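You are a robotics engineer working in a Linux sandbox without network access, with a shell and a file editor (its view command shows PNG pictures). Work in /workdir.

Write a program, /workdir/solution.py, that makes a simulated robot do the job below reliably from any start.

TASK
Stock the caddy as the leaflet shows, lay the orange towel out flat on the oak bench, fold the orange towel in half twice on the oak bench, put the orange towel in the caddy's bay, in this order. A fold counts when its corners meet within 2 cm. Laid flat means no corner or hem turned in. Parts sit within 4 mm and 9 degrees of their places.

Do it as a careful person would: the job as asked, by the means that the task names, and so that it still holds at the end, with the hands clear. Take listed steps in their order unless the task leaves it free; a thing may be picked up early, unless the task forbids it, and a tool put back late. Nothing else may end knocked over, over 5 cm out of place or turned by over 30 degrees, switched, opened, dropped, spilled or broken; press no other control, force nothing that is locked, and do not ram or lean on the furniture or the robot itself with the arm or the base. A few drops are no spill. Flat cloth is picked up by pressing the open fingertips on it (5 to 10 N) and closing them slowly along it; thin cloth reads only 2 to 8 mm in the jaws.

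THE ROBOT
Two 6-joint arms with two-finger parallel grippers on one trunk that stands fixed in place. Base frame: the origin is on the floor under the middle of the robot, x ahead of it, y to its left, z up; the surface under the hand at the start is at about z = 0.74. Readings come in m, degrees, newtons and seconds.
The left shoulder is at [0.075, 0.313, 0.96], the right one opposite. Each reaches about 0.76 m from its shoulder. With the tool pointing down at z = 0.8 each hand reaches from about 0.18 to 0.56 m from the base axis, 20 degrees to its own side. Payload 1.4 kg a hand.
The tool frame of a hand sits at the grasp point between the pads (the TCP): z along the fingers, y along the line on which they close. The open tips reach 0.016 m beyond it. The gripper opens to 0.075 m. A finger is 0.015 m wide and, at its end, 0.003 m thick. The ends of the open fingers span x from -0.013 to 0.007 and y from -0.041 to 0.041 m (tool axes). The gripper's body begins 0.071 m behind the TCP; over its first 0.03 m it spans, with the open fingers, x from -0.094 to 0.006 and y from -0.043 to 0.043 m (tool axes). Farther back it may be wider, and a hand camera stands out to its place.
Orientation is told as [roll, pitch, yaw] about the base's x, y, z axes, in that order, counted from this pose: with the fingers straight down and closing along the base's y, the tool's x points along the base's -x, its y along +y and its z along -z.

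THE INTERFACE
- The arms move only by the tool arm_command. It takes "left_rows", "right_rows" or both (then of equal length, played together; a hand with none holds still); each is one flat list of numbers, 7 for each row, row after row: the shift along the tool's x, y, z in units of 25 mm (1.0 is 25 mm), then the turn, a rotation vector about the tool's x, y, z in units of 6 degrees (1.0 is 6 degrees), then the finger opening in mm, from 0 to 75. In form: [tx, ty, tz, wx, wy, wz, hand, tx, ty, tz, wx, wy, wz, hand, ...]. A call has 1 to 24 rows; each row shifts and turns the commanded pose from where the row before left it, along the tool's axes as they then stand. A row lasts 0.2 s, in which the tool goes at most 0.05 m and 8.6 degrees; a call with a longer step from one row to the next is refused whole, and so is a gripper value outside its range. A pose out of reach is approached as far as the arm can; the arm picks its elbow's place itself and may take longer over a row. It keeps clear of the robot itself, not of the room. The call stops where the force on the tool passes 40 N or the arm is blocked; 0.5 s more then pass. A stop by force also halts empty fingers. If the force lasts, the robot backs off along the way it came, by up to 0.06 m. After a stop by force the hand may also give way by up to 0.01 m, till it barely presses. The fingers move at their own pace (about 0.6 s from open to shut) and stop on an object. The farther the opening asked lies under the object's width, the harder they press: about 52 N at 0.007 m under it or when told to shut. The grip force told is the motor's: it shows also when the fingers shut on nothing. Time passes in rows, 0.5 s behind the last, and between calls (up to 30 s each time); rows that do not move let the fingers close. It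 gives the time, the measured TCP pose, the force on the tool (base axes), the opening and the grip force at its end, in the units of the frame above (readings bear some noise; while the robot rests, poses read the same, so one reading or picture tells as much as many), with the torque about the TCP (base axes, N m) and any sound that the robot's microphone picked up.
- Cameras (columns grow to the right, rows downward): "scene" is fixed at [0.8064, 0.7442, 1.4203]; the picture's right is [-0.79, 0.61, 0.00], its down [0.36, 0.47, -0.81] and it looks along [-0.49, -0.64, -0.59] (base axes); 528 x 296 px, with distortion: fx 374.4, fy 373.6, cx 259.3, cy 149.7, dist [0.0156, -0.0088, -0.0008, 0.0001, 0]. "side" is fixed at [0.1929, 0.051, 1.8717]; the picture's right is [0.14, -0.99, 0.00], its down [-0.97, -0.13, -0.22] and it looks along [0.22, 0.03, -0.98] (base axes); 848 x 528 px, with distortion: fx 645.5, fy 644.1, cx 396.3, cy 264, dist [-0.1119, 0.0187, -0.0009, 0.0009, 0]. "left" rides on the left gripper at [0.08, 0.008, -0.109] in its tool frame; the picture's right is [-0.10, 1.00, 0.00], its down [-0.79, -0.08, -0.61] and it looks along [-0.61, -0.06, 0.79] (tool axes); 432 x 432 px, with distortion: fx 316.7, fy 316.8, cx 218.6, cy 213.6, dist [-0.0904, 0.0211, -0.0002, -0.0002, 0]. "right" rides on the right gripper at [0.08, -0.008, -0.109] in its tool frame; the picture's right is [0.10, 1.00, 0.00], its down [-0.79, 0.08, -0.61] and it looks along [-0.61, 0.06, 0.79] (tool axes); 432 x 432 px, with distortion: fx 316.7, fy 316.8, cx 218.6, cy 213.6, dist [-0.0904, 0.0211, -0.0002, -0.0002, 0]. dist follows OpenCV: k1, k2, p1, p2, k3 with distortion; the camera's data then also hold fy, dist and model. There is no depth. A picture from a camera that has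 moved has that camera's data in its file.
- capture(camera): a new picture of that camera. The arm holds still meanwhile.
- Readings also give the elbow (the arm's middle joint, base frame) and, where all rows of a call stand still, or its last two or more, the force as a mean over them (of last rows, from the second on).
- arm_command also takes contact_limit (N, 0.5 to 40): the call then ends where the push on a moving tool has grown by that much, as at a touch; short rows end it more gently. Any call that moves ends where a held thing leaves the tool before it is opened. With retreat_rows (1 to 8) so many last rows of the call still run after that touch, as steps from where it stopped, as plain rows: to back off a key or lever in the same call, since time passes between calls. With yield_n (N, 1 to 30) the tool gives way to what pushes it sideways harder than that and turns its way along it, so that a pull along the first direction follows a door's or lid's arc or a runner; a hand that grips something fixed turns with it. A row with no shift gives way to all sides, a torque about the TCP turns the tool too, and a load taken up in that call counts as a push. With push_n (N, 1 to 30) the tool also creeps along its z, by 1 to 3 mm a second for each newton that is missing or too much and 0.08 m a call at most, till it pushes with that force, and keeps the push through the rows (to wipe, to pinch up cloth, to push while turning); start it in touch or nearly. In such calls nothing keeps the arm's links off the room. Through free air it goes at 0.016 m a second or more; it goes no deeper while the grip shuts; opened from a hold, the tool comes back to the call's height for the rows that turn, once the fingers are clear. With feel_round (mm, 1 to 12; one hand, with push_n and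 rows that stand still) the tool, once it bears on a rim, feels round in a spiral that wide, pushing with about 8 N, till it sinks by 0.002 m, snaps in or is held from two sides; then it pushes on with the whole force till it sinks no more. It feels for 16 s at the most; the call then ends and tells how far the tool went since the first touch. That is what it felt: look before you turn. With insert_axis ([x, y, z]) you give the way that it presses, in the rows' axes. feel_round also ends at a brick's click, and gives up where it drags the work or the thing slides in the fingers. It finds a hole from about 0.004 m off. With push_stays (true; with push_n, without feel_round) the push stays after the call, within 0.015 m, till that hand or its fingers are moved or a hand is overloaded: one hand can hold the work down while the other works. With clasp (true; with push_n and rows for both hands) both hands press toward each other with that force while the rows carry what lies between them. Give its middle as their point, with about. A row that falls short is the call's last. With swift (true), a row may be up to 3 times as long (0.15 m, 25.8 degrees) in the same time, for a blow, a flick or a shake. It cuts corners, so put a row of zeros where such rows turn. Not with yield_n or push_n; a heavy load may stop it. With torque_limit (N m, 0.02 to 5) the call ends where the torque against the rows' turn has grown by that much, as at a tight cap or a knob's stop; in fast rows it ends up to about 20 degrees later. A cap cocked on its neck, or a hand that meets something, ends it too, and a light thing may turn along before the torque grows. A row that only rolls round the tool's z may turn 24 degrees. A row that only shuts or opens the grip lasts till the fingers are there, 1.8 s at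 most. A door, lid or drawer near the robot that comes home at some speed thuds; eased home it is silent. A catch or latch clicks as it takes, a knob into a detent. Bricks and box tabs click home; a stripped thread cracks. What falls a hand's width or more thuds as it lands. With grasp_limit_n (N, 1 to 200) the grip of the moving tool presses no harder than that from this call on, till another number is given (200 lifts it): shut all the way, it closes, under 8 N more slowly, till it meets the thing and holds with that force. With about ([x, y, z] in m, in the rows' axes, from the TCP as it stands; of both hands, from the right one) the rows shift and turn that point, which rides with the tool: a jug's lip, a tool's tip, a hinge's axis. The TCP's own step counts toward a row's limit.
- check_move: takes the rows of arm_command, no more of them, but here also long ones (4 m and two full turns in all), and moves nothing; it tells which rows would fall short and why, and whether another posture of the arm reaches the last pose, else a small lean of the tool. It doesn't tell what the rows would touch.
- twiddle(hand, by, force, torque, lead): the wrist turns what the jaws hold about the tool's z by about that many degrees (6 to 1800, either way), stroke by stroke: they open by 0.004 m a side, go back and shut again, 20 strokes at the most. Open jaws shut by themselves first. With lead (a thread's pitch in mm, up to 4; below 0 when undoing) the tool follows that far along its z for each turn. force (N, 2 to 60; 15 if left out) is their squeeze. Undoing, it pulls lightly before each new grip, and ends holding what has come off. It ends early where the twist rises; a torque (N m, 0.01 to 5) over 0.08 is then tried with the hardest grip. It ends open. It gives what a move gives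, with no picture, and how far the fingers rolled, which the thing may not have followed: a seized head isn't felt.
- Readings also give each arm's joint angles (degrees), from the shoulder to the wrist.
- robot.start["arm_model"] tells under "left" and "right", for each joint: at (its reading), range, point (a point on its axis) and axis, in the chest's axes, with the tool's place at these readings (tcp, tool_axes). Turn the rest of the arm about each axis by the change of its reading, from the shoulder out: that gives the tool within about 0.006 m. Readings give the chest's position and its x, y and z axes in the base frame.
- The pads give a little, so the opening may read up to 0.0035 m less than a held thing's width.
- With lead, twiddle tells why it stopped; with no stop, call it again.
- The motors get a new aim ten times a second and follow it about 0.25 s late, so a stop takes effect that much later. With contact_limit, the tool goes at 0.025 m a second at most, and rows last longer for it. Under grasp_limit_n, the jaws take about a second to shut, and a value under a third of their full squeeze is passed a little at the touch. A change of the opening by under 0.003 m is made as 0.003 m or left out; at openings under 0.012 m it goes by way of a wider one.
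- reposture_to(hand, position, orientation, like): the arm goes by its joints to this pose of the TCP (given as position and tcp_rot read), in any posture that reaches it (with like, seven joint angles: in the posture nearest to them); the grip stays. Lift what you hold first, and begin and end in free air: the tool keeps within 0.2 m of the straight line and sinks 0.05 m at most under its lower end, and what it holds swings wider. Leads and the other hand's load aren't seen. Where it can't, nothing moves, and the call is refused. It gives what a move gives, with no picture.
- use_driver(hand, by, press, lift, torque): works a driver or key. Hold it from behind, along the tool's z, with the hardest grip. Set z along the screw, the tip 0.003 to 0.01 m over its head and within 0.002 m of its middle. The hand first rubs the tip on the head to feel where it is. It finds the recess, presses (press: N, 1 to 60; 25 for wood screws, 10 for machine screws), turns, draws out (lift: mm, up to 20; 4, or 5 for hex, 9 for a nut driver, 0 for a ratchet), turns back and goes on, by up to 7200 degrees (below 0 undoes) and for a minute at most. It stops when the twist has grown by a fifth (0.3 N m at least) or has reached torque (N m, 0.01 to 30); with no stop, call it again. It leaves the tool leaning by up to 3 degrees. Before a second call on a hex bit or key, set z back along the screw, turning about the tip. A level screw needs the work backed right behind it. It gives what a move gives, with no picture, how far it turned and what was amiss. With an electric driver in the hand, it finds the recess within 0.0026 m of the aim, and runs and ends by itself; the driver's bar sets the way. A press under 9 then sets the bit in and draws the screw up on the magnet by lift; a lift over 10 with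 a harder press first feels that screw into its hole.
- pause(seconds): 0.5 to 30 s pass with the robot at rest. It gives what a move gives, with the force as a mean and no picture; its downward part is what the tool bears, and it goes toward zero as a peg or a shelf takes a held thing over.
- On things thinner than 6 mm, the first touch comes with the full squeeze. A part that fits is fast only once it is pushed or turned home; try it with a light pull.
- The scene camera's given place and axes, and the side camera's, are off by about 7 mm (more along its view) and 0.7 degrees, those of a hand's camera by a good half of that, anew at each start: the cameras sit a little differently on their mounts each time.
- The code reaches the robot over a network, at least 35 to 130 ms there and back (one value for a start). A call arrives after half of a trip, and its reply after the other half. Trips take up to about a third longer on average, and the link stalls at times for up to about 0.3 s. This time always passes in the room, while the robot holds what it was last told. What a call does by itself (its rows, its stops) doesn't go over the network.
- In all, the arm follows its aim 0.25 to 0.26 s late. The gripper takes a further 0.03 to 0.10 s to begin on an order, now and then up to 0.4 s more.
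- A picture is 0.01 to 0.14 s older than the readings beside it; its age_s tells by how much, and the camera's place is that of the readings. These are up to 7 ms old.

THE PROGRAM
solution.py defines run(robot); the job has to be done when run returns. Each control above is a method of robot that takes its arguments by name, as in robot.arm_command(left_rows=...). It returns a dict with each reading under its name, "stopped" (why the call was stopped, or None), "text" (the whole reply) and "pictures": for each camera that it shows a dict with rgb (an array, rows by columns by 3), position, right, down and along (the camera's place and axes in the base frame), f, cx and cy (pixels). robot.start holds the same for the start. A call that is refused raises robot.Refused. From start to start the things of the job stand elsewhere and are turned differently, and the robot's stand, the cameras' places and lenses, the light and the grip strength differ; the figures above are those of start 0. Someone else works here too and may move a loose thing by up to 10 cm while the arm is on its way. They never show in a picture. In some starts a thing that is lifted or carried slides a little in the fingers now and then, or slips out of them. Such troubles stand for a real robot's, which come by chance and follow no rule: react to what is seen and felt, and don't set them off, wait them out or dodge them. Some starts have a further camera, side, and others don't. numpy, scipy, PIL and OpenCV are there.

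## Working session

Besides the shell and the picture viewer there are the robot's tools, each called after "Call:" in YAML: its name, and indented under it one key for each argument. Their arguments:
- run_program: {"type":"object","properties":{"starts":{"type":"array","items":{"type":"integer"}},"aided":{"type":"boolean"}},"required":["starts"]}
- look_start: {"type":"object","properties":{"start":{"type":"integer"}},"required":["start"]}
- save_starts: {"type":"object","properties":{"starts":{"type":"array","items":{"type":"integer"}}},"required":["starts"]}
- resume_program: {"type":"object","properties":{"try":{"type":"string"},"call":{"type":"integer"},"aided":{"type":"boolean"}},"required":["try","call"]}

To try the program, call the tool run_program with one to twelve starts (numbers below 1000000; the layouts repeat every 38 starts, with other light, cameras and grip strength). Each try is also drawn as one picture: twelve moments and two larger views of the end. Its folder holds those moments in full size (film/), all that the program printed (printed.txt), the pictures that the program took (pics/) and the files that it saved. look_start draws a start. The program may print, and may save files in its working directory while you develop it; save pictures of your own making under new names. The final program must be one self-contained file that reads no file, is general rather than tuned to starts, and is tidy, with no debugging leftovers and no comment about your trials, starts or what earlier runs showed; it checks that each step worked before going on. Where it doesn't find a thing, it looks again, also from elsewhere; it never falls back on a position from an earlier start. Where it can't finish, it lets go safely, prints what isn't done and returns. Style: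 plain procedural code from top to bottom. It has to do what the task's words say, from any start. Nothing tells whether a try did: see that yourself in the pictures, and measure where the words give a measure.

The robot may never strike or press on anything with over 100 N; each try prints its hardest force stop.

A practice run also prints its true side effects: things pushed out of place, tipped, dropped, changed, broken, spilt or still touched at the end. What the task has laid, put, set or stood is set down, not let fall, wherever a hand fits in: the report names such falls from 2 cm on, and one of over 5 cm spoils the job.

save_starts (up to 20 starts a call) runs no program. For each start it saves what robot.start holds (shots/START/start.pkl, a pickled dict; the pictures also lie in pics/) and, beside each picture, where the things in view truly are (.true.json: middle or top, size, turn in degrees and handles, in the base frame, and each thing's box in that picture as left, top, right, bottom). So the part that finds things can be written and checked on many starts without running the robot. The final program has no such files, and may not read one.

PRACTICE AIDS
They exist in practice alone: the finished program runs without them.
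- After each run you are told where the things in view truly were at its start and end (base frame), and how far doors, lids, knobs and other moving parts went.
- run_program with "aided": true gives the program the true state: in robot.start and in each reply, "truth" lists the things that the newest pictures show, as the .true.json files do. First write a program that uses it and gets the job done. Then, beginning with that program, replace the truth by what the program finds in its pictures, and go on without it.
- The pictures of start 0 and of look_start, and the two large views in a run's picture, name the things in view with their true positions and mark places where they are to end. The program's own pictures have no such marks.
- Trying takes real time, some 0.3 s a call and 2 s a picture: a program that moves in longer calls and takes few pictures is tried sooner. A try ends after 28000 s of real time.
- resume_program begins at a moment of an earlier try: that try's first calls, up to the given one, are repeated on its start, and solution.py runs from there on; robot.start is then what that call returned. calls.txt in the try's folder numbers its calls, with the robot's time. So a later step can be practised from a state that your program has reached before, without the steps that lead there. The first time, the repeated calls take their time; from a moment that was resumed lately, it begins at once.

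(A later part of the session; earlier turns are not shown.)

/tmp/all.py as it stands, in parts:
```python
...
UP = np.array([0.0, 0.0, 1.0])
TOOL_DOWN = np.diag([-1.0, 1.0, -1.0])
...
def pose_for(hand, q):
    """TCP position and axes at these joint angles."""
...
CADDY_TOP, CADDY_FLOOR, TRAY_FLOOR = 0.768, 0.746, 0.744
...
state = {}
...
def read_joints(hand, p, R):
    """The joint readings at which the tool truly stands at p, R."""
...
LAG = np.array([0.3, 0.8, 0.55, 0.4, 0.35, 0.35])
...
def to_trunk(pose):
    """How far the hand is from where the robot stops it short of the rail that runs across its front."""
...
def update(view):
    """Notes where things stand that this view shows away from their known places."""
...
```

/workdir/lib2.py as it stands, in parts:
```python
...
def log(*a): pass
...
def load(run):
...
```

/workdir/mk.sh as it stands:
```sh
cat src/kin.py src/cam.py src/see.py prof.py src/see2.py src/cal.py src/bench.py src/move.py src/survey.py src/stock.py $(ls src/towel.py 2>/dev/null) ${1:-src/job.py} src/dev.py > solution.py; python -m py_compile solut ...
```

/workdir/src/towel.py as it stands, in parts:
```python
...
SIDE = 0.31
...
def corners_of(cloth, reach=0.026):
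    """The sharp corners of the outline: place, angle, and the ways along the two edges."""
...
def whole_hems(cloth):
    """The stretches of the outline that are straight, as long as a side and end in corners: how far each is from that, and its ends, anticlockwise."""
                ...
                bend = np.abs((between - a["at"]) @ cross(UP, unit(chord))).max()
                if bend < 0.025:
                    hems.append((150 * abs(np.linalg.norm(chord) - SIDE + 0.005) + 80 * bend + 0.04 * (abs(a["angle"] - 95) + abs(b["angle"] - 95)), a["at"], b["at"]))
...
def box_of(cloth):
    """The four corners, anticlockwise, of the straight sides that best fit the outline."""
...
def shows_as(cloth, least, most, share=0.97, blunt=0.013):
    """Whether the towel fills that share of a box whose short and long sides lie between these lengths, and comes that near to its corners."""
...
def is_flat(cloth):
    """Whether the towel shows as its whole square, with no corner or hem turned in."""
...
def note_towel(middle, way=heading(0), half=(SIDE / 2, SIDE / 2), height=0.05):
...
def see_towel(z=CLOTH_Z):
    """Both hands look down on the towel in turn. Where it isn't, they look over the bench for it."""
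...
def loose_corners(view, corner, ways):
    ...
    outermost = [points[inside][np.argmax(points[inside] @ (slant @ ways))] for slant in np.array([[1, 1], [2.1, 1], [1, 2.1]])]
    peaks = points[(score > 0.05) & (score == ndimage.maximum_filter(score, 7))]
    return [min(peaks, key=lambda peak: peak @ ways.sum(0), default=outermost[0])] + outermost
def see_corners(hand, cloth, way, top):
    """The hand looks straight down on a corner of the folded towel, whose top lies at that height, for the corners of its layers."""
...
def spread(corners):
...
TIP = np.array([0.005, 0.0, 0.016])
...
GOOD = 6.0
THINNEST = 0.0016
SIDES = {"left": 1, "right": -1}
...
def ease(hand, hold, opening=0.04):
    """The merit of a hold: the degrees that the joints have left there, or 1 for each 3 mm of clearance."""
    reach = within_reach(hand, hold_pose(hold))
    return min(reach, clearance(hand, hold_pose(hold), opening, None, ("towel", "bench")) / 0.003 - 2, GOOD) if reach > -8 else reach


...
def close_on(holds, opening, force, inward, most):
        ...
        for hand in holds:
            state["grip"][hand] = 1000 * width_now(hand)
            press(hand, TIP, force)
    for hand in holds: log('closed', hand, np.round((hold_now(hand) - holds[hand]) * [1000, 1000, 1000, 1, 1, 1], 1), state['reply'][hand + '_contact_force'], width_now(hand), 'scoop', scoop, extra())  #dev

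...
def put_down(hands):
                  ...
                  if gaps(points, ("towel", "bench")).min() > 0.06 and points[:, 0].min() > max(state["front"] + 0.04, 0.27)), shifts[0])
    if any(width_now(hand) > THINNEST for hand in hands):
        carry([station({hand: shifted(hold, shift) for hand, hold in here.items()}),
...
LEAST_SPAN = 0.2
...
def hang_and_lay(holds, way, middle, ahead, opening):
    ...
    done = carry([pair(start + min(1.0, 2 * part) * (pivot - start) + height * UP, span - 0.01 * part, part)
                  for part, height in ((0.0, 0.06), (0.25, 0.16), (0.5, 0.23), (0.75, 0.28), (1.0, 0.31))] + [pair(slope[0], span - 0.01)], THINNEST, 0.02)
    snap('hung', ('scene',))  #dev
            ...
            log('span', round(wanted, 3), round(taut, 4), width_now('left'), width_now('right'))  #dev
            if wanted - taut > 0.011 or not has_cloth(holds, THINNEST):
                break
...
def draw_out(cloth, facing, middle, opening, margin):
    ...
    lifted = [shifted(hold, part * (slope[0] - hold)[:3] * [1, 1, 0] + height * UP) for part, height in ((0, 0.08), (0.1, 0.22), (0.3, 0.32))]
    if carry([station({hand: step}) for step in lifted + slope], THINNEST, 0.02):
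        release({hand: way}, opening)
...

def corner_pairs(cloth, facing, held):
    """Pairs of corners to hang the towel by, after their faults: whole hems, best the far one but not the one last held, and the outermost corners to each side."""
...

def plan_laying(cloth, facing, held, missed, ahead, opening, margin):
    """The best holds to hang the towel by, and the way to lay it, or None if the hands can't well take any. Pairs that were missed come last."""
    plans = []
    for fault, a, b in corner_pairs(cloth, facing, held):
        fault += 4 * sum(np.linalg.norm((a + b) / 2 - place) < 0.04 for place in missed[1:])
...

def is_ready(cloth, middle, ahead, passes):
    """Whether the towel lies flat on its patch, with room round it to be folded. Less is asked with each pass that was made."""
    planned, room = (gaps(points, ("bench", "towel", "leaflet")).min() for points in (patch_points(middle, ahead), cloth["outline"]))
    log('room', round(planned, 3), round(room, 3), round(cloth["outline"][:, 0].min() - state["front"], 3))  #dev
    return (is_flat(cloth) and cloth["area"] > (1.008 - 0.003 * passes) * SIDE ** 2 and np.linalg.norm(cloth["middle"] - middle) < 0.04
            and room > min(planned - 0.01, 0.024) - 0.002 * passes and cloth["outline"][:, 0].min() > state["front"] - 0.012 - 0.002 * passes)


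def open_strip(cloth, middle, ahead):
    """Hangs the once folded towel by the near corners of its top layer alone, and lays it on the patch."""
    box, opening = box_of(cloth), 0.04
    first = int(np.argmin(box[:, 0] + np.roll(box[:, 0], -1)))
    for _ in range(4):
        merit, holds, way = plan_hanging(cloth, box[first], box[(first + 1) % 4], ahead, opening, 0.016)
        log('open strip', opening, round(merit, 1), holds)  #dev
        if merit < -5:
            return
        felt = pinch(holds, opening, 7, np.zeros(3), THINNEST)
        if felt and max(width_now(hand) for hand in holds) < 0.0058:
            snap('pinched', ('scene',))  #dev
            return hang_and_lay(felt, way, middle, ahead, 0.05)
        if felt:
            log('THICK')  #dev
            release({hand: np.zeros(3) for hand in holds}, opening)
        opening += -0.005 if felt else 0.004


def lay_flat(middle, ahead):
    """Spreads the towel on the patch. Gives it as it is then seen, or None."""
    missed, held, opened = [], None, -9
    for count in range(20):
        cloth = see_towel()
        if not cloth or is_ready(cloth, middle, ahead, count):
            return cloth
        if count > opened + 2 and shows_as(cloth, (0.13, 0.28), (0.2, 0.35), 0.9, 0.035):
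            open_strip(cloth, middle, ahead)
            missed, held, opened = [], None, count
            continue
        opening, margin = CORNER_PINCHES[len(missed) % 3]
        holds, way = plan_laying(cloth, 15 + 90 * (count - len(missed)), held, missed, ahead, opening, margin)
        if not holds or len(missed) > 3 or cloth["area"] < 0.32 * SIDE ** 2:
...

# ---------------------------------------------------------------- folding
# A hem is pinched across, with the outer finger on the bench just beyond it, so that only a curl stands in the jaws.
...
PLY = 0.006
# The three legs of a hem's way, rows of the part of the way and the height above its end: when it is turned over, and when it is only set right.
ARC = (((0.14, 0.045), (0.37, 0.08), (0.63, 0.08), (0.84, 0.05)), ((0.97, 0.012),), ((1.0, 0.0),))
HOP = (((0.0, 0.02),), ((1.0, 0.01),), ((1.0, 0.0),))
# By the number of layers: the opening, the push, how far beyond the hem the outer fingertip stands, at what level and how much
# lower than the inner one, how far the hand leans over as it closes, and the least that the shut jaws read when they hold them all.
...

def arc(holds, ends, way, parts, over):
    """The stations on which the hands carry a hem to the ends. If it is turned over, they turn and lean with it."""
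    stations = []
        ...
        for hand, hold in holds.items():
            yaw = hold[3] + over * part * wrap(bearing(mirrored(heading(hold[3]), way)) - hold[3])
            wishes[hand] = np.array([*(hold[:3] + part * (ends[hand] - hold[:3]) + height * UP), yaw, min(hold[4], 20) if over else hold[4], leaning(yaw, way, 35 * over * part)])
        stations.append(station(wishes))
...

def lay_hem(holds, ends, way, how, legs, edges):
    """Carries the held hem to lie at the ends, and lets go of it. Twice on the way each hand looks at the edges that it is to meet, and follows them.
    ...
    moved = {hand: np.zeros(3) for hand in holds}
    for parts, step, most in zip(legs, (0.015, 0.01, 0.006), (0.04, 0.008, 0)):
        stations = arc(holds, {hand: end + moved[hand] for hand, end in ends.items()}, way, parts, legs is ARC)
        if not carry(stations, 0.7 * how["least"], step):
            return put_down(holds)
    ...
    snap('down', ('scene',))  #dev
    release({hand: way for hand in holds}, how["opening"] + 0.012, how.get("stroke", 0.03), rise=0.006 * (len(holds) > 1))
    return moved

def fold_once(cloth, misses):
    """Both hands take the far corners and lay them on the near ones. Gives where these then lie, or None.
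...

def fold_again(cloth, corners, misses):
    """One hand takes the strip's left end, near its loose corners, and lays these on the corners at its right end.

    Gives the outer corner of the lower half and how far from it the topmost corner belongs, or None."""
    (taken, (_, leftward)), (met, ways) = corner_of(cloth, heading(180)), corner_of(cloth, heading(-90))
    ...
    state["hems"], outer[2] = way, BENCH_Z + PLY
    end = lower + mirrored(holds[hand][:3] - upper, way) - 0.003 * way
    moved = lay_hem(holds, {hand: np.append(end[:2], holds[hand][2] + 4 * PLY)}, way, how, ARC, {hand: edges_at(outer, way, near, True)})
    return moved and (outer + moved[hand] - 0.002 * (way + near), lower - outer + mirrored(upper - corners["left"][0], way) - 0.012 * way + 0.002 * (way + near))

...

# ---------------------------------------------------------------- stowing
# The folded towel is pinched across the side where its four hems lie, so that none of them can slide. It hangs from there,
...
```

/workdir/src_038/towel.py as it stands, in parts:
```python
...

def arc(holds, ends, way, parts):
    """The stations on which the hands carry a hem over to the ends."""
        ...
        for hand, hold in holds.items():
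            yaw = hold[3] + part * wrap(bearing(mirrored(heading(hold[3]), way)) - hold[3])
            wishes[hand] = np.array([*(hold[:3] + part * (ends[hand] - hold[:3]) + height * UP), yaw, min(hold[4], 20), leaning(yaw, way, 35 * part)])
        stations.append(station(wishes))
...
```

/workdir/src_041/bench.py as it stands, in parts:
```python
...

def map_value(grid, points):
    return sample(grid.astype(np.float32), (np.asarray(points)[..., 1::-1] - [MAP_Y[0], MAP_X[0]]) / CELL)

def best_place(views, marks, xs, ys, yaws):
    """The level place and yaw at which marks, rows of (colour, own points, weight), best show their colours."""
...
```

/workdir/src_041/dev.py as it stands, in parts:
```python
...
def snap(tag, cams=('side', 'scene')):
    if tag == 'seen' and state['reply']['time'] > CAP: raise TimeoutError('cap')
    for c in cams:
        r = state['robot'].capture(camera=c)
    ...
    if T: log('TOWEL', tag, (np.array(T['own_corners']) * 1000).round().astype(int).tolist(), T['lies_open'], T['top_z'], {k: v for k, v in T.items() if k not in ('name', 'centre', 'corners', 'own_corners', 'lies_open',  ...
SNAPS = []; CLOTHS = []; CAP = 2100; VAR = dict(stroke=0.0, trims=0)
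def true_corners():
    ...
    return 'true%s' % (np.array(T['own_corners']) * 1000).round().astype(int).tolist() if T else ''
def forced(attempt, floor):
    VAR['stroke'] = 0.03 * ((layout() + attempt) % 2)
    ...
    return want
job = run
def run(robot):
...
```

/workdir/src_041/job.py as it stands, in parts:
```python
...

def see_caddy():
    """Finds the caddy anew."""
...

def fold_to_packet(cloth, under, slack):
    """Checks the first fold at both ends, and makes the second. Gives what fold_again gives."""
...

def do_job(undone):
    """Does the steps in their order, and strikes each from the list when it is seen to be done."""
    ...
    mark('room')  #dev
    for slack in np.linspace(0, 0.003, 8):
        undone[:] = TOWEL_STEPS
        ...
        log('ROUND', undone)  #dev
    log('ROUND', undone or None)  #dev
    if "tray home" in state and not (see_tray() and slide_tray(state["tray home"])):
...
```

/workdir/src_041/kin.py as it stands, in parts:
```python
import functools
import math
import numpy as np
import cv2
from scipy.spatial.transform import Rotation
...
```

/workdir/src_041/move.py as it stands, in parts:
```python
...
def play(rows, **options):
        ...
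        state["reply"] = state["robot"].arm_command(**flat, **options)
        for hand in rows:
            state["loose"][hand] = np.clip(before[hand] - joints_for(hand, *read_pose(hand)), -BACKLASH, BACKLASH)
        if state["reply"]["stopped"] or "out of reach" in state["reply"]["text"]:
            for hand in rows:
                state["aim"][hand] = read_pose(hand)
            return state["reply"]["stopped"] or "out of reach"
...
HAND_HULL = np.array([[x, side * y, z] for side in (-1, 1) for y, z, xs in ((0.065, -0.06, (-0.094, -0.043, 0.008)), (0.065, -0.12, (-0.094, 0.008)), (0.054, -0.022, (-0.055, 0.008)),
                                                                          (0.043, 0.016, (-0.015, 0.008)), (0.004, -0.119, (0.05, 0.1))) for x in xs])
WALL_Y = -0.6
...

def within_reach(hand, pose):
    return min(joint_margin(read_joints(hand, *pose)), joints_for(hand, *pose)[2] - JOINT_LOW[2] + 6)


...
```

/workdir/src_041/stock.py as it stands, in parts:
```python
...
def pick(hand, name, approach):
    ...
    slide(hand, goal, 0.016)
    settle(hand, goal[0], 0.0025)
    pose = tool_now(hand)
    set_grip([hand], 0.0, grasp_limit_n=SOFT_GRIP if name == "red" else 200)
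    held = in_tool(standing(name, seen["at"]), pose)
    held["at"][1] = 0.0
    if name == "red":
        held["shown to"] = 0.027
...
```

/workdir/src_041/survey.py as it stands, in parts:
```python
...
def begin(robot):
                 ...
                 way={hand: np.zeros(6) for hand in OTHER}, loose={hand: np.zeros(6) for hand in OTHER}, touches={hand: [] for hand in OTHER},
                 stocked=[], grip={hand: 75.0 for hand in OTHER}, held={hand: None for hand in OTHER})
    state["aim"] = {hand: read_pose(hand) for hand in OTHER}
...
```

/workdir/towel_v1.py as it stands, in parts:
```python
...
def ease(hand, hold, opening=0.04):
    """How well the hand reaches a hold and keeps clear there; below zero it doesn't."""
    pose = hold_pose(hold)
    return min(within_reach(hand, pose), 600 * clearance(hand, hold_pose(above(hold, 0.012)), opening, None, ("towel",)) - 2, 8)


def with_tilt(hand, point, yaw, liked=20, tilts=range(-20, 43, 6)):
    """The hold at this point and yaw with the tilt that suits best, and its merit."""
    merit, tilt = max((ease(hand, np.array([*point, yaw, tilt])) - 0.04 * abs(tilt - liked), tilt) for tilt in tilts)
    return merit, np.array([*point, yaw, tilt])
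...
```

```bash
cd /workdir; for s in 191 198 199 208 214; do echo == $s; grep -n -B3 -m2 "robot's body" runs/041_start$s/log.txt | cut -c1-420; done
```

```text
== 191
501-607 #90 travel r 0.24 -0.008 [0.023 0.014]
502-611 #90 move r 17  [ 0.2996 -0.1168  0.8708] [-0.3 -0.2 -0.5] 72.3  
503-611 #91 again green m0.98 n52 err[ 1.2  0.3 -1.4] tilt 0
504:613 #91 move r 7  [ 0.3    -0.1165  0.8585] [ 0.7  0.2 67.9] 72.3 out of reach right hand out of reach, approached as far as the arm can: row 2 (row 2: the arm would meet the robot's body; short by 0.014 m and 0.0 degrees)
--
517-624 #92 travel r 0.0 0.001 [0.033 0.013]
518-626 #92 move r 7  [ 0.2987 -0.119   0.8704] [-0.5 -0.3  0.2] 72.3  
519-626 #93 again green m0.98 n53 err[ 1.9  0.6 -1.7] tilt 0
520:627 #93 move r 7  [ 0.2991 -0.1187  0.86  ] [-0.8 -2.3 69.7] 72.3 out of reach right hand out of reach, approached as far as the arm can: row 1 (row 1: the arm would meet the robot's body; short by 0.005 m and 0.0 degrees)
== 198
687-760 #107 nudge l [-0.5  0.1 -0.5] [-1.   1.   3.6] 
688-761 #107 nudge l [ 0.2  0.3 -0.3] [ 0.1 -0.8  2.3] 
689-762 #107 nudge l [-0.1  0.   0. ] [0.4 0.3 3.2] 
690:762 #107 pressed left [-1.   0.6  1.  -0.7 -0.4 -0.1] [0.4, 0.3, 3.2] left hand out of reach, approached as far as the arm can: row 1 (row 1: the arm would meet the robot's body; short by 0.01 m and 2.0 degrees)
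--
705-778 #107 nudge r [ 0.5 -0.2 -1.6] [-0.8  0.7  7.7] 
706-780 #107 nudge r [ 0.1 -0.2 -0.4] [-1.5 -0.9  8.6] 
707-780 #107 pressed right [ 5.1  3.5 -0.3  0.7  1.1 -0.2] [-1.5, -0.9, 8.6] 
708:781 #109 move l 14 t [0.3049 0.1672 0.7606] [ 16.9 -12.1   8.4] 49.9 out of reach left hand out of reach, approached as far as the arm can: row 1 (row 1: the arm would meet the robot's body; short by 0.033 m and 6.0 degrees)
== 199
747-809 #109 nudge r [ 0.4  0.4 -0.6] [-1.5 -1.6  5.4] 
748-810 #109 nudge r [ 0.  -0.1 -0.1] [-1.  -1.8  4.7] 
749-811 #109 nudge r [-0.8 -0.  -0.8] [0.4 1.1 5.5] 
750:811 #109 pressed right [ 1.2  0.5  1.2  0.6 -0.1 -0.2] [0.4, 1.1, 5.5] right hand out of reach, approached as far as the arm can: row 2 (row 2: the arm would meet the robot's body; short by 0.016 m and 3.0 degrees) | head pan, tilt: [6.9, 47.6] | stops so far: 1
751:812 #111 move l 17 t [0.3897 0.1915 0.7595] [ 6.4 -0.6 14.1] 59.7 out of reach right hand out of reach, approached as far as the arm can: row 1 (row 1: the arm would meet the robot's body; short by 0.025 m and 5.0 degrees) | head pan, tilt: [6.9, 47.6] | stops so far: 1
== 208
680-787 #103 move r 14 t [ 0.2937 -0.0941  0.7626] [15.  14.2 13.4] 29.4 stopped in row 6 (right hand): the held thing left the tool; the commanded pose is now the measured one 
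681-788 #103 nudge l [ 0.1  0.4 -2.6] [-1.2  0.6 12.4] 
682-789 #103 nudge r [-1.6 -1.1 -2.3] [0.9 0.  7.4] 
683:790 #103 move l 9 t [0.2951 0.1414 0.7595] [-0.4 -2.1  9.8] 29.4 out of reach right hand out of reach, approached as far as the arm can: row 1 (row 1: the arm would meet the robot's body; short by 0.032 m and 5.0 degrees)
684:790 #103 move r 9 t [ 0.292  -0.095   0.7602] [12.5 12.  11.2] 29.4 out of reach right hand out of reach, approached as far as the arm can: row 1 (row 1: the arm would meet the robot's body; short by 0.032 m and 5.0 degrees)
== 214
1644-1760 #173 move r 14 t [ 0.316  -0.0414  0.765 ] [19.7 18.8 19. ] 33.0 stopped in row 5 (left hand): the held thing left the tool; the commanded pose is now the measured one 
1645-1761 #173 nudge l [ 2.2  0.6 -3.7] [ 0.1 -1.1 10.6] 
1646-1762 #173 nudge r [-2.8 -2.1 -3.9] [ 1.2  0.8 10. ] 
1647:1763 #173 move l 10 t [0.2975 0.1876 0.7588] [-9.9 -0.6 12.5] 35.6 out of reach right hand out of reach, approached as far as the arm can: row 1 (row 1: the arm would meet the robot's body; short by 0.004 m and 0.0 degrees)
1648:1763 #173 move r 10 t [ 0.3131 -0.0433  0.7608] [15.9 16.5 15.6] 33.0 out of reach right hand out of reach, approached as far as the arm can: row 1 (row 1: the arm would meet the robot's body; short by 0.004 m and 0.0 degrees)
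```

```bash
cd /workdir; cat lib2.py | head -30; grep -n "plan right green" runs/041_start191/log.txt | head -3; cat > t83.py <<'E'
exec(open('lib2.py').read())
import pickle
D=pickle.load(open('runs/041_start191/log.pkl','rb')); state.update(D['state'])
v=D['log'][90]; state['unknowns']=v['unknowns']
q=v['joints']; print(q, v['tool'][0], pose_for('right',q)[0])
print(to_trunk(v['tool']), to_trunk(pose_for('right',q)))
p,R=v['tool']
print(Rotation.from_matrix(R@TOOL_DOWN.T).as_euler('ZXY',degrees=True))
for dz in (0,.01,.02,.04,.06,.08):
    pose=(p-dz*UP,R); rq=read_joints('right',*pose)
    print(dz, round(to_trunk(pose),4), round(to_trunk(pose_for('right',rq)),4), round(to_trunk(pose_for('right',rq+LAG)),4), round(to_trunk(pose_for('right',rq-LAG)),4))
E
python t83.py
```

```text
import pickle
src=''.join(open(f).read() for f in ('src/kin.py','src/cam.py','src/see.py','prof.py','src/see2.py','src/cal.py','src/bench.py','src/move.py','src/survey.py','src/stock.py'))
import os
if os.path.exists('src/towel.py'): src+=open('src/towel.py').read()
open('/tmp/all.py','w').write(src)
exec(compile(src,'/tmp/all.py','exec'))
from dv import *
NM=dict(blue='blue screen spray',red='red air blower',white='white swab tube',yellow='yellow key brush',green='green gel tub',purple='purple lube bottle',pink='pink keycap puller',caddy='grey cleaning caddy',towel='orange towel',tray='beige supplies tray')
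np.set_printoptions(suppress=True,linewidth=200,legacy='1.25')
def log(*a): pass
def truth_of(t): return ''
def load(run):
    D=L(run); state.clear(); state.update(D['state']); return D['log']
def vw(e):
    v=dict(e,rgb=pic(e)); balance(v,state['gains'][e['hand']]); state['unknowns']=dict(e['unknowns']); state['things']=dict(e['things']); place_view(v); return v
def tr(e,n): return next((t for t in e['truth'] or [] if t['name']==NM[n]),None)
def draw(v,things,z=2):
    im=cv2.resize(np.clip(v['colour']*(0.6+0.4*v['clear'][...,None]),0,255).astype(np.uint8),None,fx=z,fy=z,interpolation=cv2.INTER_CUBIC)
    for t in things:
        own=(ring_edges() if t['name']=='caddy' else supply_edges(t,v['t']))[0]
        for o,c in ((own,(255,0,255)),(t.get('edges',[own[:0]])[0],(0,255,0))):
            for q in project(v,t['at']+o@t['axes'].T): cv2.circle(im,(int((q[0]+.5)*z*4-2),int((q[1]+.5)*z*4-2)),3,c,-1,cv2.LINE_AA,2)
    return im
468:563 #84 plan right green 9.9 (50, 0.052, 13.8, 13.3, 0.041)
495:596 #89 plan right green 9.9 (50, 0.052, 13.8, 13.3, 0.041)
513:621 #91 plan right green 9.9 (50, 0.052, 13.8, 13.3, 0.041)
[ 57.03461777  13.34436581 121.87998419  48.93857542  40.4287664  100.06638769] [ 0.30052203 -0.11619911  0.86995313] [ 0.29972299 -0.11194253  0.87050465]
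0.014006313934549236 0.016185806219635696
[-37.64693268   0.52195792 -50.05452389]
0 0.014 0.0162 0.0112 0.0217
0.01 0.014 0.0161 0.011 0.0211
0.02 0.014 0.016 0.0108 0.0211
0.04 0.014 0.0157 0.0103 0.0211
0.06 0.014 0.0155 0.0099 0.0211
0.08 0.014 0.0153 0.0094 0.0211
```

```bash
cd /workdir; cat > t83.py <<'E'
exec(open('lib2.py').read())
import pickle,glob
P=[]
for f in sorted(glob.glob('runs/03[3-9]_start*/log.pkl')+glob.glob('runs/04*_start*/log.pkl')):
    try: D=pickle.load(open(f,'rb'))
    except Exception: continue
    for k,v in enumerate(D['log']):
        p,R=pose_for(v['hand'],v['joints'])
        if to_trunk((p,R))<0.04: P.append((f[5:17],k,v['hand'],p,R))
pickle.dump(P,open('/tmp/P.pkl','wb'))
print(len(P))
H0=HAND_HULL.copy()
def cam(y,z,x=.1): return np.array([[x,s*y,z] for s in(-1,1)])
for y,z,x in ((.004,-.119,.1),(.02,-.119,.1),(.004,-.135,.1),(.018,-.128,.1),(.02,-.135,.1),(.025,-.14,.085)):
    HAND_HULL=cam(y,z,x)
    t=sorted((round(to_trunk((p,R))*1000,1),f,k,h,p.round(3).tolist(),Rotation.from_matrix(R@TOOL_DOWN.T).as_euler('ZXY',degrees=True).round().tolist()) for f,k,h,p,R in P)
    print(y,z,x); [print('  ',a) for a in t[:6]]
E
time python t83.py
```

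```text
957
0.004 -0.119 0.1
   (2.6, '041_start198', 137, 'left', [0.271, 0.162, 0.765], [-16.0, -4.0, -7.0])
   (3.4, '041_start198', 151, 'left', [0.267, 0.138, 0.762], [-23.0, -4.0, -7.0])
   (4.6, '038_start160', 176, 'left', [0.277, 0.152, 0.766], [-25.0, -3.0, -13.0])
   (5.6, '034_start85/', 140, 'right', [0.271, -0.018, 0.76], [28.0, 1.0, -9.0])
   (5.7, '034_start82/', 114, 'right', [0.248, 0.01, 0.771], [-48.0, -4.0, -14.0])
   (6.3, '041_start198', 135, 'left', [0.271, 0.16, 0.768], [-32.0, -2.0, -12.0])
0.02 -0.119 0.1
   (-6.2, '034_start82/', 114, 'right', [0.248, 0.01, 0.771], [-48.0, -4.0, -14.0])
   (-3.0, '038_start160', 170, 'left', [0.27, 0.141, 0.771], [-41.0, -2.0, -19.0])
   (-2.8, '041_start198', 151, 'left', [0.267, 0.138, 0.762], [-23.0, -4.0, -7.0])
   (-2.3, '041_start198', 135, 'left', [0.271, 0.16, 0.768], [-32.0, -2.0, -12.0])
   (-2.2, '038_start160', 176, 'left', [0.277, 0.152, 0.766], [-25.0, -3.0, -13.0])
   (-2.0, '034_start85/', 140, 'right', [0.271, -0.018, 0.76], [28.0, 1.0, -9.0])
0.004 -0.135 0.1
   (-0.6, '041_start191', 71, 'right', [0.298, -0.117, 0.831], [35.0, 2.0, -42.0])
   (0.2, '038_start153', 22, 'right', [0.299, -0.118, 0.837], [34.0, 2.0, -42.0])
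   (0.9, '034_start77/', 22, 'right', [0.3, -0.12, 0.834], [34.0, 2.0, -42.0])
   (1.2, '038_start161', 190, 'right', [0.326, -0.045, 0.778], [9.0, 4.0, -44.0])
   (1.3, '041_start191', 18, 'left', [0.285, -0.133, 0.856], [-44.0, -2.0, -60.0])
   (1.4, '038_start176', 150, 'right', [0.315, 0.203, 0.768], [16.0, -5.0, -32.0])
0.018 -0.128 0.1
   (-4.8, '041_start191', 71, 'right', [0.298, -0.117, 0.831], [35.0, 2.0, -42.0])
   (-4.1, '041_start191', 18, 'left', [0.285, -0.133, 0.856], [-44.0, -2.0, -60.0])
   (-3.9, '038_start153', 22, 'right', [0.299, -0.118, 0.837], [34.0, 2.0, -42.0])
   (-3.8, '038_start160', 170, 'left', [0.27, 0.141, 0.771], [-41.0, -2.0, -19.0])
   (-3.1, '034_start77/', 22, 'right', [0.3, -0.12, 0.834], [34.0, 2.0, -42.0])
   (-1.9, '038_start160', 176, 'left', [0.277, 0.152, 0.766], [-25.0, -3.0, -13.0])
0.02 -0.135 0.1
   (-9.8, '041_start191', 18, 'left', [0.285, -0.133, 0.856], [-44.0, -2.0, -60.0])
   (-7.1, '034_start77/', 18, 'left', [0.288, -0.133, 0.842], [-44.0, -1.0, -54.0])
   (-6.6, '041_start191', 71, 'right', [0.298, -0.117, 0.831], [35.0, 2.0, -42.0])
   (-6.1, '038_start160', 170, 'left', [0.27, 0.141, 0.771], [-41.0, -2.0, -19.0])
   (-6.0, '034_start77/', 65, 'right', [0.302, -0.117, 0.831], [34.0, 2.0, -42.0])
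   (-5.6, '038_start153', 18, 'left', [0.29, -0.133, 0.84], [-44.0, -2.0, -53.0])
0.025 -0.14 0.085
   (-10.6, '041_start191', 18, 'left', [0.285, -0.133, 0.856], [-44.0, -2.0, -60.0])
   (-6.8, '034_start77/', 18, 'left', [0.288, -0.133, 0.842], [-44.0, -1.0, -54.0])
   (-5.2, '038_start153', 18, 'left', [0.29, -0.133, 0.84], [-44.0, -2.0, -53.0])
   (-3.2, '038_start153', 99, 'right', [0.298, -0.117, 0.843], [-40.0, 2.0, -49.0])
   (0.3, '038_start153', 109, 'right', [0.303, -0.112, 0.827], [-40.0, 3.0, -49.0])
   (2.1, '034_start84/', 39, 'left', [0.316, -0.206, 0.846], [-30.0, -7.0, -55.0])
real	0m5.026s
user	0m2.035s
sys	0m2.532s
```

```bash
cd /workdir; nproc; for r in 030 031 032 033 034 035 036 037 038 039 040 041; do echo $r $(ls -d runs/${r}_* 2>/dev/null | wc -l) $(cat runs/${r}_*/log.txt 2>/dev/null | grep "END real" | awk '{printf "%s/%s ", $1,$5}'); done
```

```text
2
030 1 407/318
031 1 459/471
032 1 0/39
033 4 1881/4147 1426/2901 1448/2986 1572/3210
034 12 1773/4652 1777/4332 1765/4589 1774/4524 1827/4712 1793/4618 1180/2369 1826/4351 1750/4563 1437/3103 1289/2533 1190/2425
035 12 208/401 1755/3509 1777/3376 1294/2713 1838/3820 1581/3068 1761/3750 1742/3448 1337/2867 1773/3974 1792/3918 1326/2666
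036 1
037 1
038 12 1793/3291 1759/3033 1752/3298 1768/3402 1817/3533 1805/3661 1760/3246 1821/3221 565/782 1785/3410 1787/3520 1778/3372
039 1 127/214
040 3 25/143 14/128 25/142
041 12 2151/4286 825/1216 2114/3410 2120/4434 2117/4339 2198/4832 2146/4653 2105/4563 2140/4501 2139/4262 2165/4618 2153/4877
```

```bash
cd /workdir; cat > ed1.py <<'E'
import re
def sub(f,a,b,n=1):
    s=open(f).read(); assert s.count(a)>=1,(f,a); assert n==0 or s.count(a)==n,(f,a,s.count(a)); open(f,'w').write(s.replace(a,b))
def cut(f,a,b,new=''):
    s=open(f).read(); i=s.index(a); j=s.index(b,i+1) if b else len(s); open(f,'w').write(s[:i]+new+s[j:])
E
cat > e2.py <<'E'
exec(open('ed1.py').read())
T='src/towel.py'; M='src/move.py'; J='src/job.py'
cut('src/bench.py','def map_value','def best_place')
# guard
sub(M,'''            for hand in rows:
                state["aim"][hand] = read_pose(hand)
            return state''','''            for hand in rows:
                state["aim"][hand] = read_pose(hand)
                if re.search(hand + " hand out of reach[^(]*\\\\([^)]*robot's body", state["reply"]["text"]):
                    state["refused"][hand] += [tool_now(hand)] * (not was_refused(hand, tool_now(hand)))
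            return state''')
sub('src/kin.py','import math\n','import math\nimport re\n')
sub('src/survey.py','stocked=[], grip','stocked=[], refused={hand: [] for hand in OTHER}, grip')
sub(M,'''def within_reach(hand, pose):
    return min(joint_margin(read_joints(hand, *pose)), joints_for(hand, *pose)[2] - JOINT_LOW[2] + 6)
''','''def was_refused(hand, pose):
    """Whether the robot has stopped the hand short of its own body in much this pose, or above it."""
    return any(np.linalg.norm((pose[0] - p)[:2]) < 0.025 and pose[0][2] < p[2] + 0.004 and np.trace(R.T @ pose[1]) > 2.98 for p, R in state["refused"][hand])


def within_reach(hand, pose):
    """The degrees that the joints have left in this pose; below zero it can't be taken."""
    return min(joint_margin(read_joints(hand, *pose)), joints_for(hand, *pose)[2] - JOINT_LOW[2] + 6) - 100 * was_refused(hand, pose)
''')
sub(M,'(0.004, -0.119, (0.05, 0.1))','(0.006, -0.124, (0.05, 0.1))')
sub(T,'''    reach = within_reach(hand, hold_pose(hold))
    return min(reach, clearance(hand, hold_pose(hold), opening, None, ("towel", "bench")) / 0.003 - 2, GOOD) if reach > -8 else reach
''','''    pose = hold_pose(hold)
    reach = within_reach(hand, pose)
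    if reach > -8 and hold[2] < BENCH_Z + 0.012 and to_trunk(pose) < 0.04:
        q = read_joints(hand, *pose)
        reach = min(reach, to_trunk(pose_for(hand, q + give_of(hand, TIP, 9, q))) / 0.002)
    return min(reach, clearance(hand, pose, opening, None, ("towel", "bench")) / 0.003 - 2, GOOD) if reach > -8 else reach
''')
sub(T,'''            state["grip"][hand] = 1000 * width_now(hand)
            press(hand, TIP, force)''','''            state["grip"][hand] = 1000 * width_now(hand)
            relax(hand)
            press(hand, TIP, force)''')
sub('src/stock.py','''    settle(hand, goal[0], 0.0025)
    pose = tool_now(hand)
''','''    settle(hand, goal[0], 0.0025)
    pose = tool_now(hand)
    if np.linalg.norm(pose[0] - goal[0]) > 0.012:
        slide(hand, (goal[0] + 0.08 * back, R))
        return False
''')
# cloth thresholds
sub(T,'THINNEST = 0.0016','THINNEST, EMPTY = 0.002, 0.0012')
sub(T,'[pair(slope[0], span - 0.01)], THINNEST, 0.02)','[pair(slope[0], span - 0.01)], EMPTY, 0.02)')
sub(T,'not has_cloth(holds, THINNEST)','not has_cloth(holds, EMPTY)')
sub(T,'for step in lifted + slope], THINNEST, 0.02)','for step in lifted + slope], EMPTY, 0.02)')
sub(T,'any(width_now(hand) > THINNEST for hand in hands)','any(width_now(hand) > EMPTY for hand in hands)')
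sub(T,'if bend < 0.025:','if bend < 0.06:')
sub(T,'(score > 0.05)','(score > 0.065)')
# lay
cut(T,'def corner_pairs','def plan_laying','''def corner_pairs(cloth, facing, shunned):
    """Pairs of corners to hang the towel by, after their faults: whole hems, best the far one, and the outermost corners to each side.

    Those that face the shunned way are the worse by its length."""
    pairs = [(fault + np.interp(cross(unit(b - a), UP)[0], (-1, 0, 1), (2, 4, 0)), a, b) for fault, a, b in whole_hems(cloth)]
    points = np.array([corner["at"] for corner in corners_of(cloth)] if len(corners_of(cloth)) > 2 else cloth["outline"])
    for quarter in range(4):
        ends = [points[np.argmax(points @ np.array([heading(facing + 90 * quarter + side) for side in (-wide, wide)]).T, axis=0)] for wide in (45, 65, 85)]
        pairs += [(11 + 2 * quarter, a, b) for a, b in ends if np.linalg.norm(b - a) > LEAST_SPAN][:1]
    return sorted(((fault + np.linalg.norm(shunned) * (cross(unit(b - a), UP) @ unit(shunned) > 0.7), a, b) for fault, a, b in pairs), key=lambda pair: pair[0])


''')
sub(T,'def plan_laying(cloth, facing, held, missed','def plan_laying(cloth, facing, shunned, missed')
sub(T,'in corner_pairs(cloth, facing, held)','in corner_pairs(cloth, facing, shunned)')
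cut(T,'def is_ready','# ---------------------------------------------------------------- folding','''def is_ready(cloth, middle, ahead, passes):
    """Whether the towel lies flat on its patch, with room round it to be folded. Less is asked with each pass that was made."""
    planned, room = (gaps(points, ("bench", "towel", "leaflet")).min() for points in (patch_points(middle, ahead), cloth["outline"]))
    log('room', round(planned, 3), round(room, 3), round(cloth["outline"][:, 0].min() - state["front"], 3))  #dev
    return (is_flat(cloth) and cloth["area"] > (1.008 - 0.003 * passes) * SIDE ** 2 and np.linalg.norm(cloth["middle"] - middle) < 0.04
            and room > min(planned - 0.01, 0.024) - 0.002 * passes and cloth["outline"][:, 0].min() > state["front"] - 0.012 - 0.002 * passes
            and all(ease(hand, hold, PINCHES[1]["opening"]) > -1.8 for hand, hold in far_holds(cloth, PINCHES[1]).items()))


def pinch_top_layer(hand, hold):
    """Pinches the upper of two layers alone: wider where the jaws catch nothing, narrower where they catch both. Gives what pinch gives."""
    opening = 0.04
    for _ in range(4):
        felt = pinch({hand: hold}, opening, 7, np.zeros(3), THINNEST)
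        log('top layer', hand, opening, width_now(hand))  #dev
        if felt and width_now(hand) < 0.0058:
            return felt
        if felt:
            log('THICK')  #dev
            release({hand: np.zeros(3)}, opening)
        opening += -0.005 if felt else 0.004
    return {}


def open_strip(cloth, middle, ahead):
    """Hangs the once folded towel by the near corners of its top layer alone, and lays it on the patch."""
    box, felt = box_of(cloth), {}
    first = int(np.argmin(box[:, 0] + np.roll(box[:, 0], -1)))
    merit, holds, way = plan_hanging(cloth, box[first], box[(first + 1) % 4], ahead, 0.044, 0.014)
    log('open strip', round(merit, 1), holds)  #dev
    for hand, hold in holds.items() if merit > -5 else ():
        felt.update(pinch_top_layer(hand, hold))
        if hand not in felt:
            break
    if len(felt) == 2:
        snap('pinched', ('scene',))  #dev
        hang_and_lay(felt, way, middle, ahead, 0.05)
    elif felt:
        release({hand: np.zeros(3) for hand in felt}, 0.044)


def lay_flat(middle, ahead):
    """Spreads the towel on the patch. Gives it as it is then seen, or None. The hem last held is shunned, the more so the less it has helped."""
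    missed, held, opened, area, stalls = [], np.zeros(3), -9, 0.0, 0
    for count in range(20):
        cloth = see_towel()
        if not cloth or is_ready(cloth, middle, ahead, count):
            return cloth
        if not missed:
            stalls, area = (stalls + 1) * (cloth["area"] < min(area + 0.06 * SIDE ** 2, 0.9 * SIDE ** 2)), cloth["area"]
        if count > opened + 2 and shows_as(cloth, (0.13, 0.28), (0.2, 0.35), 0.9, 0.035):
            open_strip(cloth, middle, ahead)
            missed, held, opened = [], np.zeros(3), count
            continue
        opening, margin = CORNER_PINCHES[len(missed) % 3]
        holds, way = plan_laying(cloth, 15 + 90 * (count - len(missed)), (6 + 8 * stalls) * held, missed, ahead, opening, margin)
        if not holds or len(missed) > 3 or cloth["area"] < 0.32 * SIDE ** 2:
            missed, held = [] if draw_out(cloth, 225 + 90 * (count - len(missed)), middle, opening, margin) else missed + [cloth["middle"]], np.zeros(3)
        elif felt := pinch(holds, opening, 8, np.zeros(3), THINNEST):
            snap('pinched', ('scene',))  #dev
            hang_and_lay(felt, way, middle, ahead, 0.05)
            missed, held = [], way
        else:
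            missed.append((holds["left"] + holds["right"])[:3] / 2)
    return None


''')
# folding
cut(T,"# The three legs of a hem's way",'# By the number of layers','''# The three legs of a hem's way: rows of the part of the way and the height above its end.
ARC = (((0.14, 0.045), (0.37, 0.08), (0.63, 0.08), (0.84, 0.05)), ((0.97, 0.012),), ((1.0, 0.0),))
''')
sub(T,'def arc(holds, ends, way, parts, over):','def arc(holds, ends, way, parts):')
sub(T,'carry a hem to the ends. If it is turned over, they turn and lean with it.','carry a hem over to the ends, turning and leaning with it.')
sub(T,'hold[3] + over * part * wrap','hold[3] + part * wrap')
sub(T,'min(hold[4], 20) if over else hold[4], leaning(yaw, way, 35 * over * part)','min(hold[4], 20), leaning(yaw, way, 35 * part)')
sub(T,'def lay_hem(holds, ends, way, how, legs, edges):','def lay_hem(holds, ends, way, how, edges):')
sub(T,'zip(legs, (0.015','zip(ARC, (0.015')
sub(T,'way, parts, legs is ARC)','way, parts)')
sub(T,'how.get("stroke", 0.03)','0.03')
sub(T,'carry(stations, 0.7 * how["least"], step)','carry(stations, 0.6 * how["least"], step)')
cut(T,'def fold_once','def fold_again','''def sides_of(cloth):
    """Of the flat towel, for each hand: the near corner, the far corner and the way outward to that side; and the way from far to near."""
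    box = box_of(cloth)
    near, far = (dict(zip(("right", "left"), sorted(part, key=lambda corner: corner[1]))) for part in np.split(box[np.argsort(box[:, 0])], 2))
    return near, far, {hand: unit(far[hand] - far[OTHER[hand]]) for hand in far}, unit(sum(near.values()) - sum(far.values()))


def far_holds(cloth, how):
    """The holds across the far corners of the flat towel."""
    _, far, outward, way = sides_of(cloth)
    merit, holds = best_station({hand: edge_options(hand, cloth, far[hand] - np.outer((0.01, 0.025, 0.045), outward[hand]), -way, side * np.array([45, 37, 55, 30]), how)
                                 for hand, side in SIDES.items()})
    log('far', round(merit, 1), holds)  #dev
    return holds


def fold_once(cloth, misses):
    """Both hands take the far corners and lay them on the near ones. Gives where these then lie, or None.

    The top layer is laid a little to the right: it is the inner one of the second fold, and then comes out longer on the left.
    A thick curl in the left jaws opens out to the left, which is allowed for."""
    near, far, outward, way = sides_of(cloth)
    how = dict(PINCHES[1], opening=PINCHES[1]["opening"] + 0.006 * misses)
    log('fold1')  #dev
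    holds = pinch_hem(far_holds(cloth, how), way, how)
    if not holds:
        return None
    log('holds', holds); snap('1pinched', ('scene',))  #dev
    curl = 0.007 * (width_now("left") > 0.0031)
    aims = {"left": 0.004 * way + (0.004 + curl) * outward["right"], "right": 0.010 * way + (0.010 + curl) * outward["right"]}
    ends = {hand: np.append((near[hand] + mirrored(hold[:3] - far[hand], way) + aims[hand])[:2], hold[2] + 2 * PLY) for hand, hold in holds.items()}
    note_towel(cloth["middle"] + SIDE / 4 * way, way, (SIDE / 4, SIDE / 2))
    moved = lay_hem(holds, ends, way, how, {hand: edges_at(corner, way, outward[hand]) for hand, corner in near.items()})
    return moved and {hand: corner + moved[hand] - 0.002 * (way + outward[hand]) for hand, corner in near.items()}


''')
sub(T,'''on the corners at its right end.

    Gives the outer corner of the lower half and how far from it the topmost corner belongs, or None."""''','''on the corners at its right end.

    Gives the outer corner of the lower half, in a list, or None."""''')
sub(T,'upper, way) - 0.003 * way\n','upper, way) - 0.003 * way + 0.002 * near\n')
sub(T,'way, how, ARC, {hand: edges_at(outer','way, how, {hand: edges_at(outer')
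cut(T,'    return moved and (outer + moved[hand]','# ---------------------------------------------------------------- stowing','''    return moved and [outer + moved[hand] - 0.002 * (way + near)]


''')
cut(J,'def fold_to_packet','def do_job','''def fold_to_packet(cloth, under):
    """Checks the first fold at both ends, and makes the second. Gives what fold_again gives."""
    for misses in range(4):
        if not cloth or not is_strip(cloth):
            break
        corners = {hand: see_corners(hand, cloth, heading(way), BENCH_Z + 2 * PLY) for hand, way in (("right", -90), ("left", 180))}
        if not all(corners.values()):
            break
        corners = {hand: seen + [under[hand]] * (not misses) for hand, seen in corners.items()}
        log('STRIP', [round(1000 * spread(c), 1) for c in corners.values()], {h[0]: (u[:2] * 1000).round(1).tolist() for h, u in under.items()})  #dev
        if spread(corners["right"]) > 0.017 + slack() or spread(corners["left"]) > 0.022 + slack():
            break
        if lower := fold_again(cloth, corners, misses):
            return lower
        cloth = see_layers(2)
    return None


def corners_apart(cloth, floor, under=()):
    """How far apart the corners of the twice folded towel show, counting those known to lie under it. The rounded hems add about 3 mm to that."""
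    corners = cloth and is_packet(cloth) and see_corners("right", cloth, state["hems"], floor + 4 * PLY)
    log('PACKET', round(1000 * spread(corners + list(under)), 1) if corners else 99, [(u[:2] * 1000).round(1) for u in under], bool(corners))  #dev
    return spread(corners + list(under)) if corners else math.inf


def stow_towel(cloth):
    """Puts the folded towel into the bay. Gives how far apart its corners then show, which is endless if it doesn't lie there."""
    for attempt in range(6):
        see_caddy()
        if not attempt and hem_options(cloth)[0][0][0] < 2:
            shove(cloth)
        elif stow(cloth, attempt):
            cloth = see_stowed()
            snap('end', ('scene',))  #dev
            return corners_apart(cloth, CADDY_FLOOR) if cloth and in_bay(cloth) else math.inf
        cloth = see_layers(4)
        if corners_apart(cloth, BENCH_Z) > 0.022 + slack():
            break
    return math.inf


''')
sub(J,'''def see_caddy():''','''def slack():
    """How much is added to the measures that a fold has to meet, once many tries have gone by."""
    return float(np.interp(state["reply"]["time"], (1500, 3000, 3600, 4200), (0, 0.002, 0.004, 0.015)))


def see_caddy():''')
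cut(J,'    for slack in np.linspace','    log(\'ROUND\', undone or None)','''    for _ in range(10):
        undone[:] = TOWEL_STEPS
        cloth = lay_flat(middle, ahead)
        mark('laid')  #dev
        if not cloth:
            break
        del undone[0]
        strip = fold_to_strip(cloth)
        under = strip and fold_to_packet(*strip)
        cloth = under and see_layers(4)
        if cloth and corners_apart(cloth, BENCH_Z, under) < 0.02 + slack():
            del undone[0]
            off = stow_towel(cloth)
            if forced(): off = 1  #dev
            if off < 0.0225 + slack() / 2:
                undone[:] = ["bring the towel's corners within 2 cm"] * (off > 0.0235)
                break
        log('ROUND', undone)  #dev
''')
D='src/dev.py'
cut(D,'def forced','job = run','''def forced():
    VAR['forced'] += 1
    want = 'truth' in state['robot'].start and VAR['forced'] == 1 and state['reply']['time'] < CAP - 700
    if want: log('FORCED')
    return want
''')
sub(D,"CAP = 2100; VAR = dict(stroke=0.0, trims=0)","CAP = 2500; VAR = dict(forced=0)")
sub(D,"    if tag == 'seen' and state['reply']['time'] > CAP: raise TimeoutError('cap')\n","    if tag == 'seen' and 'truth' in state['robot'].start and state['reply']['time'] > CAP: raise TimeoutError('cap')\n    if tag in SKIP: return\n")
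sub(D,"SNAPS = [];","SKIP = ('hung', 'lain', 'opened', 'over', 'low', 'scooped', '1pinched', '2pinched'); SNAPS = [];")
E
python e2.py; sh mk.sh; grep -n "look(hand)  #dev\|look(hand).*#dev\|look('.*#dev" src/*.py | cut -c1-170; grep -n "def holding\|was_refused" src/*.py; sed -n '/^def do_job/,/^def let_go_s/p' src/job.py
```

```text
src/towel.py:405:        for hand in holds: look(hand)  #dev
src/towel.py:409:        if scoop: snap('scooped', ('scene',)); [look(hand) for hand in holds]  #dev
src/towel.py:495:        log('tray held', width_now('left'), state['reply']['left_contact_force']); look('left')  #dev
src/towel.py:497:        look('left')  #dev
src/towel.py:783:        log('down', hand, np.round(hold_now(hand), 4), np.round(hold, 4), moved[hand].round(4)); look(hand)  #dev
src/towel.py:928:    snap('3up', ('scene',)); look('right')  #dev
src/towel.py:931:        snap('3down', ('scene',)); look('right')  #dev
src/move.py:42:                    state["refused"][hand] += [tool_now(hand)] * (not was_refused(hand, tool_now(hand)))
src/move.py:299:def was_refused(hand, pose):
src/move.py:306:    return min(joint_margin(read_joints(hand, *pose)), joints_for(hand, *pose)[2] - JOINT_LOW[2] + 6) - 100 * was_refused(hand, pose)
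src/stock.py:104:def holding(hand):
def do_job(undone):
    """Does the steps in their order, and strikes each from the list when it is seen to be done."""
    if not survey():
        return
    log('survey', layout(), {n: truth_of(t) for n, t in state['things'].items() if n in PROFILES or n == 'caddy'}, state.get('front'))  #dev
    for name in SUPPLIES:
        state['busy'] = name  #dev
        if not (stock(name) or not any(holding(hand) for hand in OTHER) and stock(name)):
            return
        log('STOCK', name, True, true_miss(name))  #dev
        del undone[0]
    mark('stocked')  #dev
    set_grip(OTHER, 0.075, grasp_limit_n=200)
    see_caddy()
    middle, ahead = make_room()
    mark('room')  #dev
    for _ in range(10):
        undone[:] = TOWEL_STEPS
        cloth = lay_flat(middle, ahead)
        mark('laid')  #dev
        if not cloth:
            break
        del undone[0]
        strip = fold_to_strip(cloth)
        under = strip and fold_to_packet(*strip)
        cloth = under and see_layers(4)
        if cloth and corners_apart(cloth, BENCH_Z, under) < 0.02 + slack():
            del undone[0]
            off = stow_towel(cloth)
            if forced(): off = 1  #dev
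            if off < 0.0225 + slack() / 2:
                undone[:] = ["bring the towel's corners within 2 cm"] * (off > 0.0235)
                break
        log('ROUND', undone)  #dev
    log('ROUND', undone or None)  #dev
    if "tray home" in state and not (see_tray() and slide_tray(state["tray home"])):
        undone.append("slide the tray back")


def let_go_safely():
```

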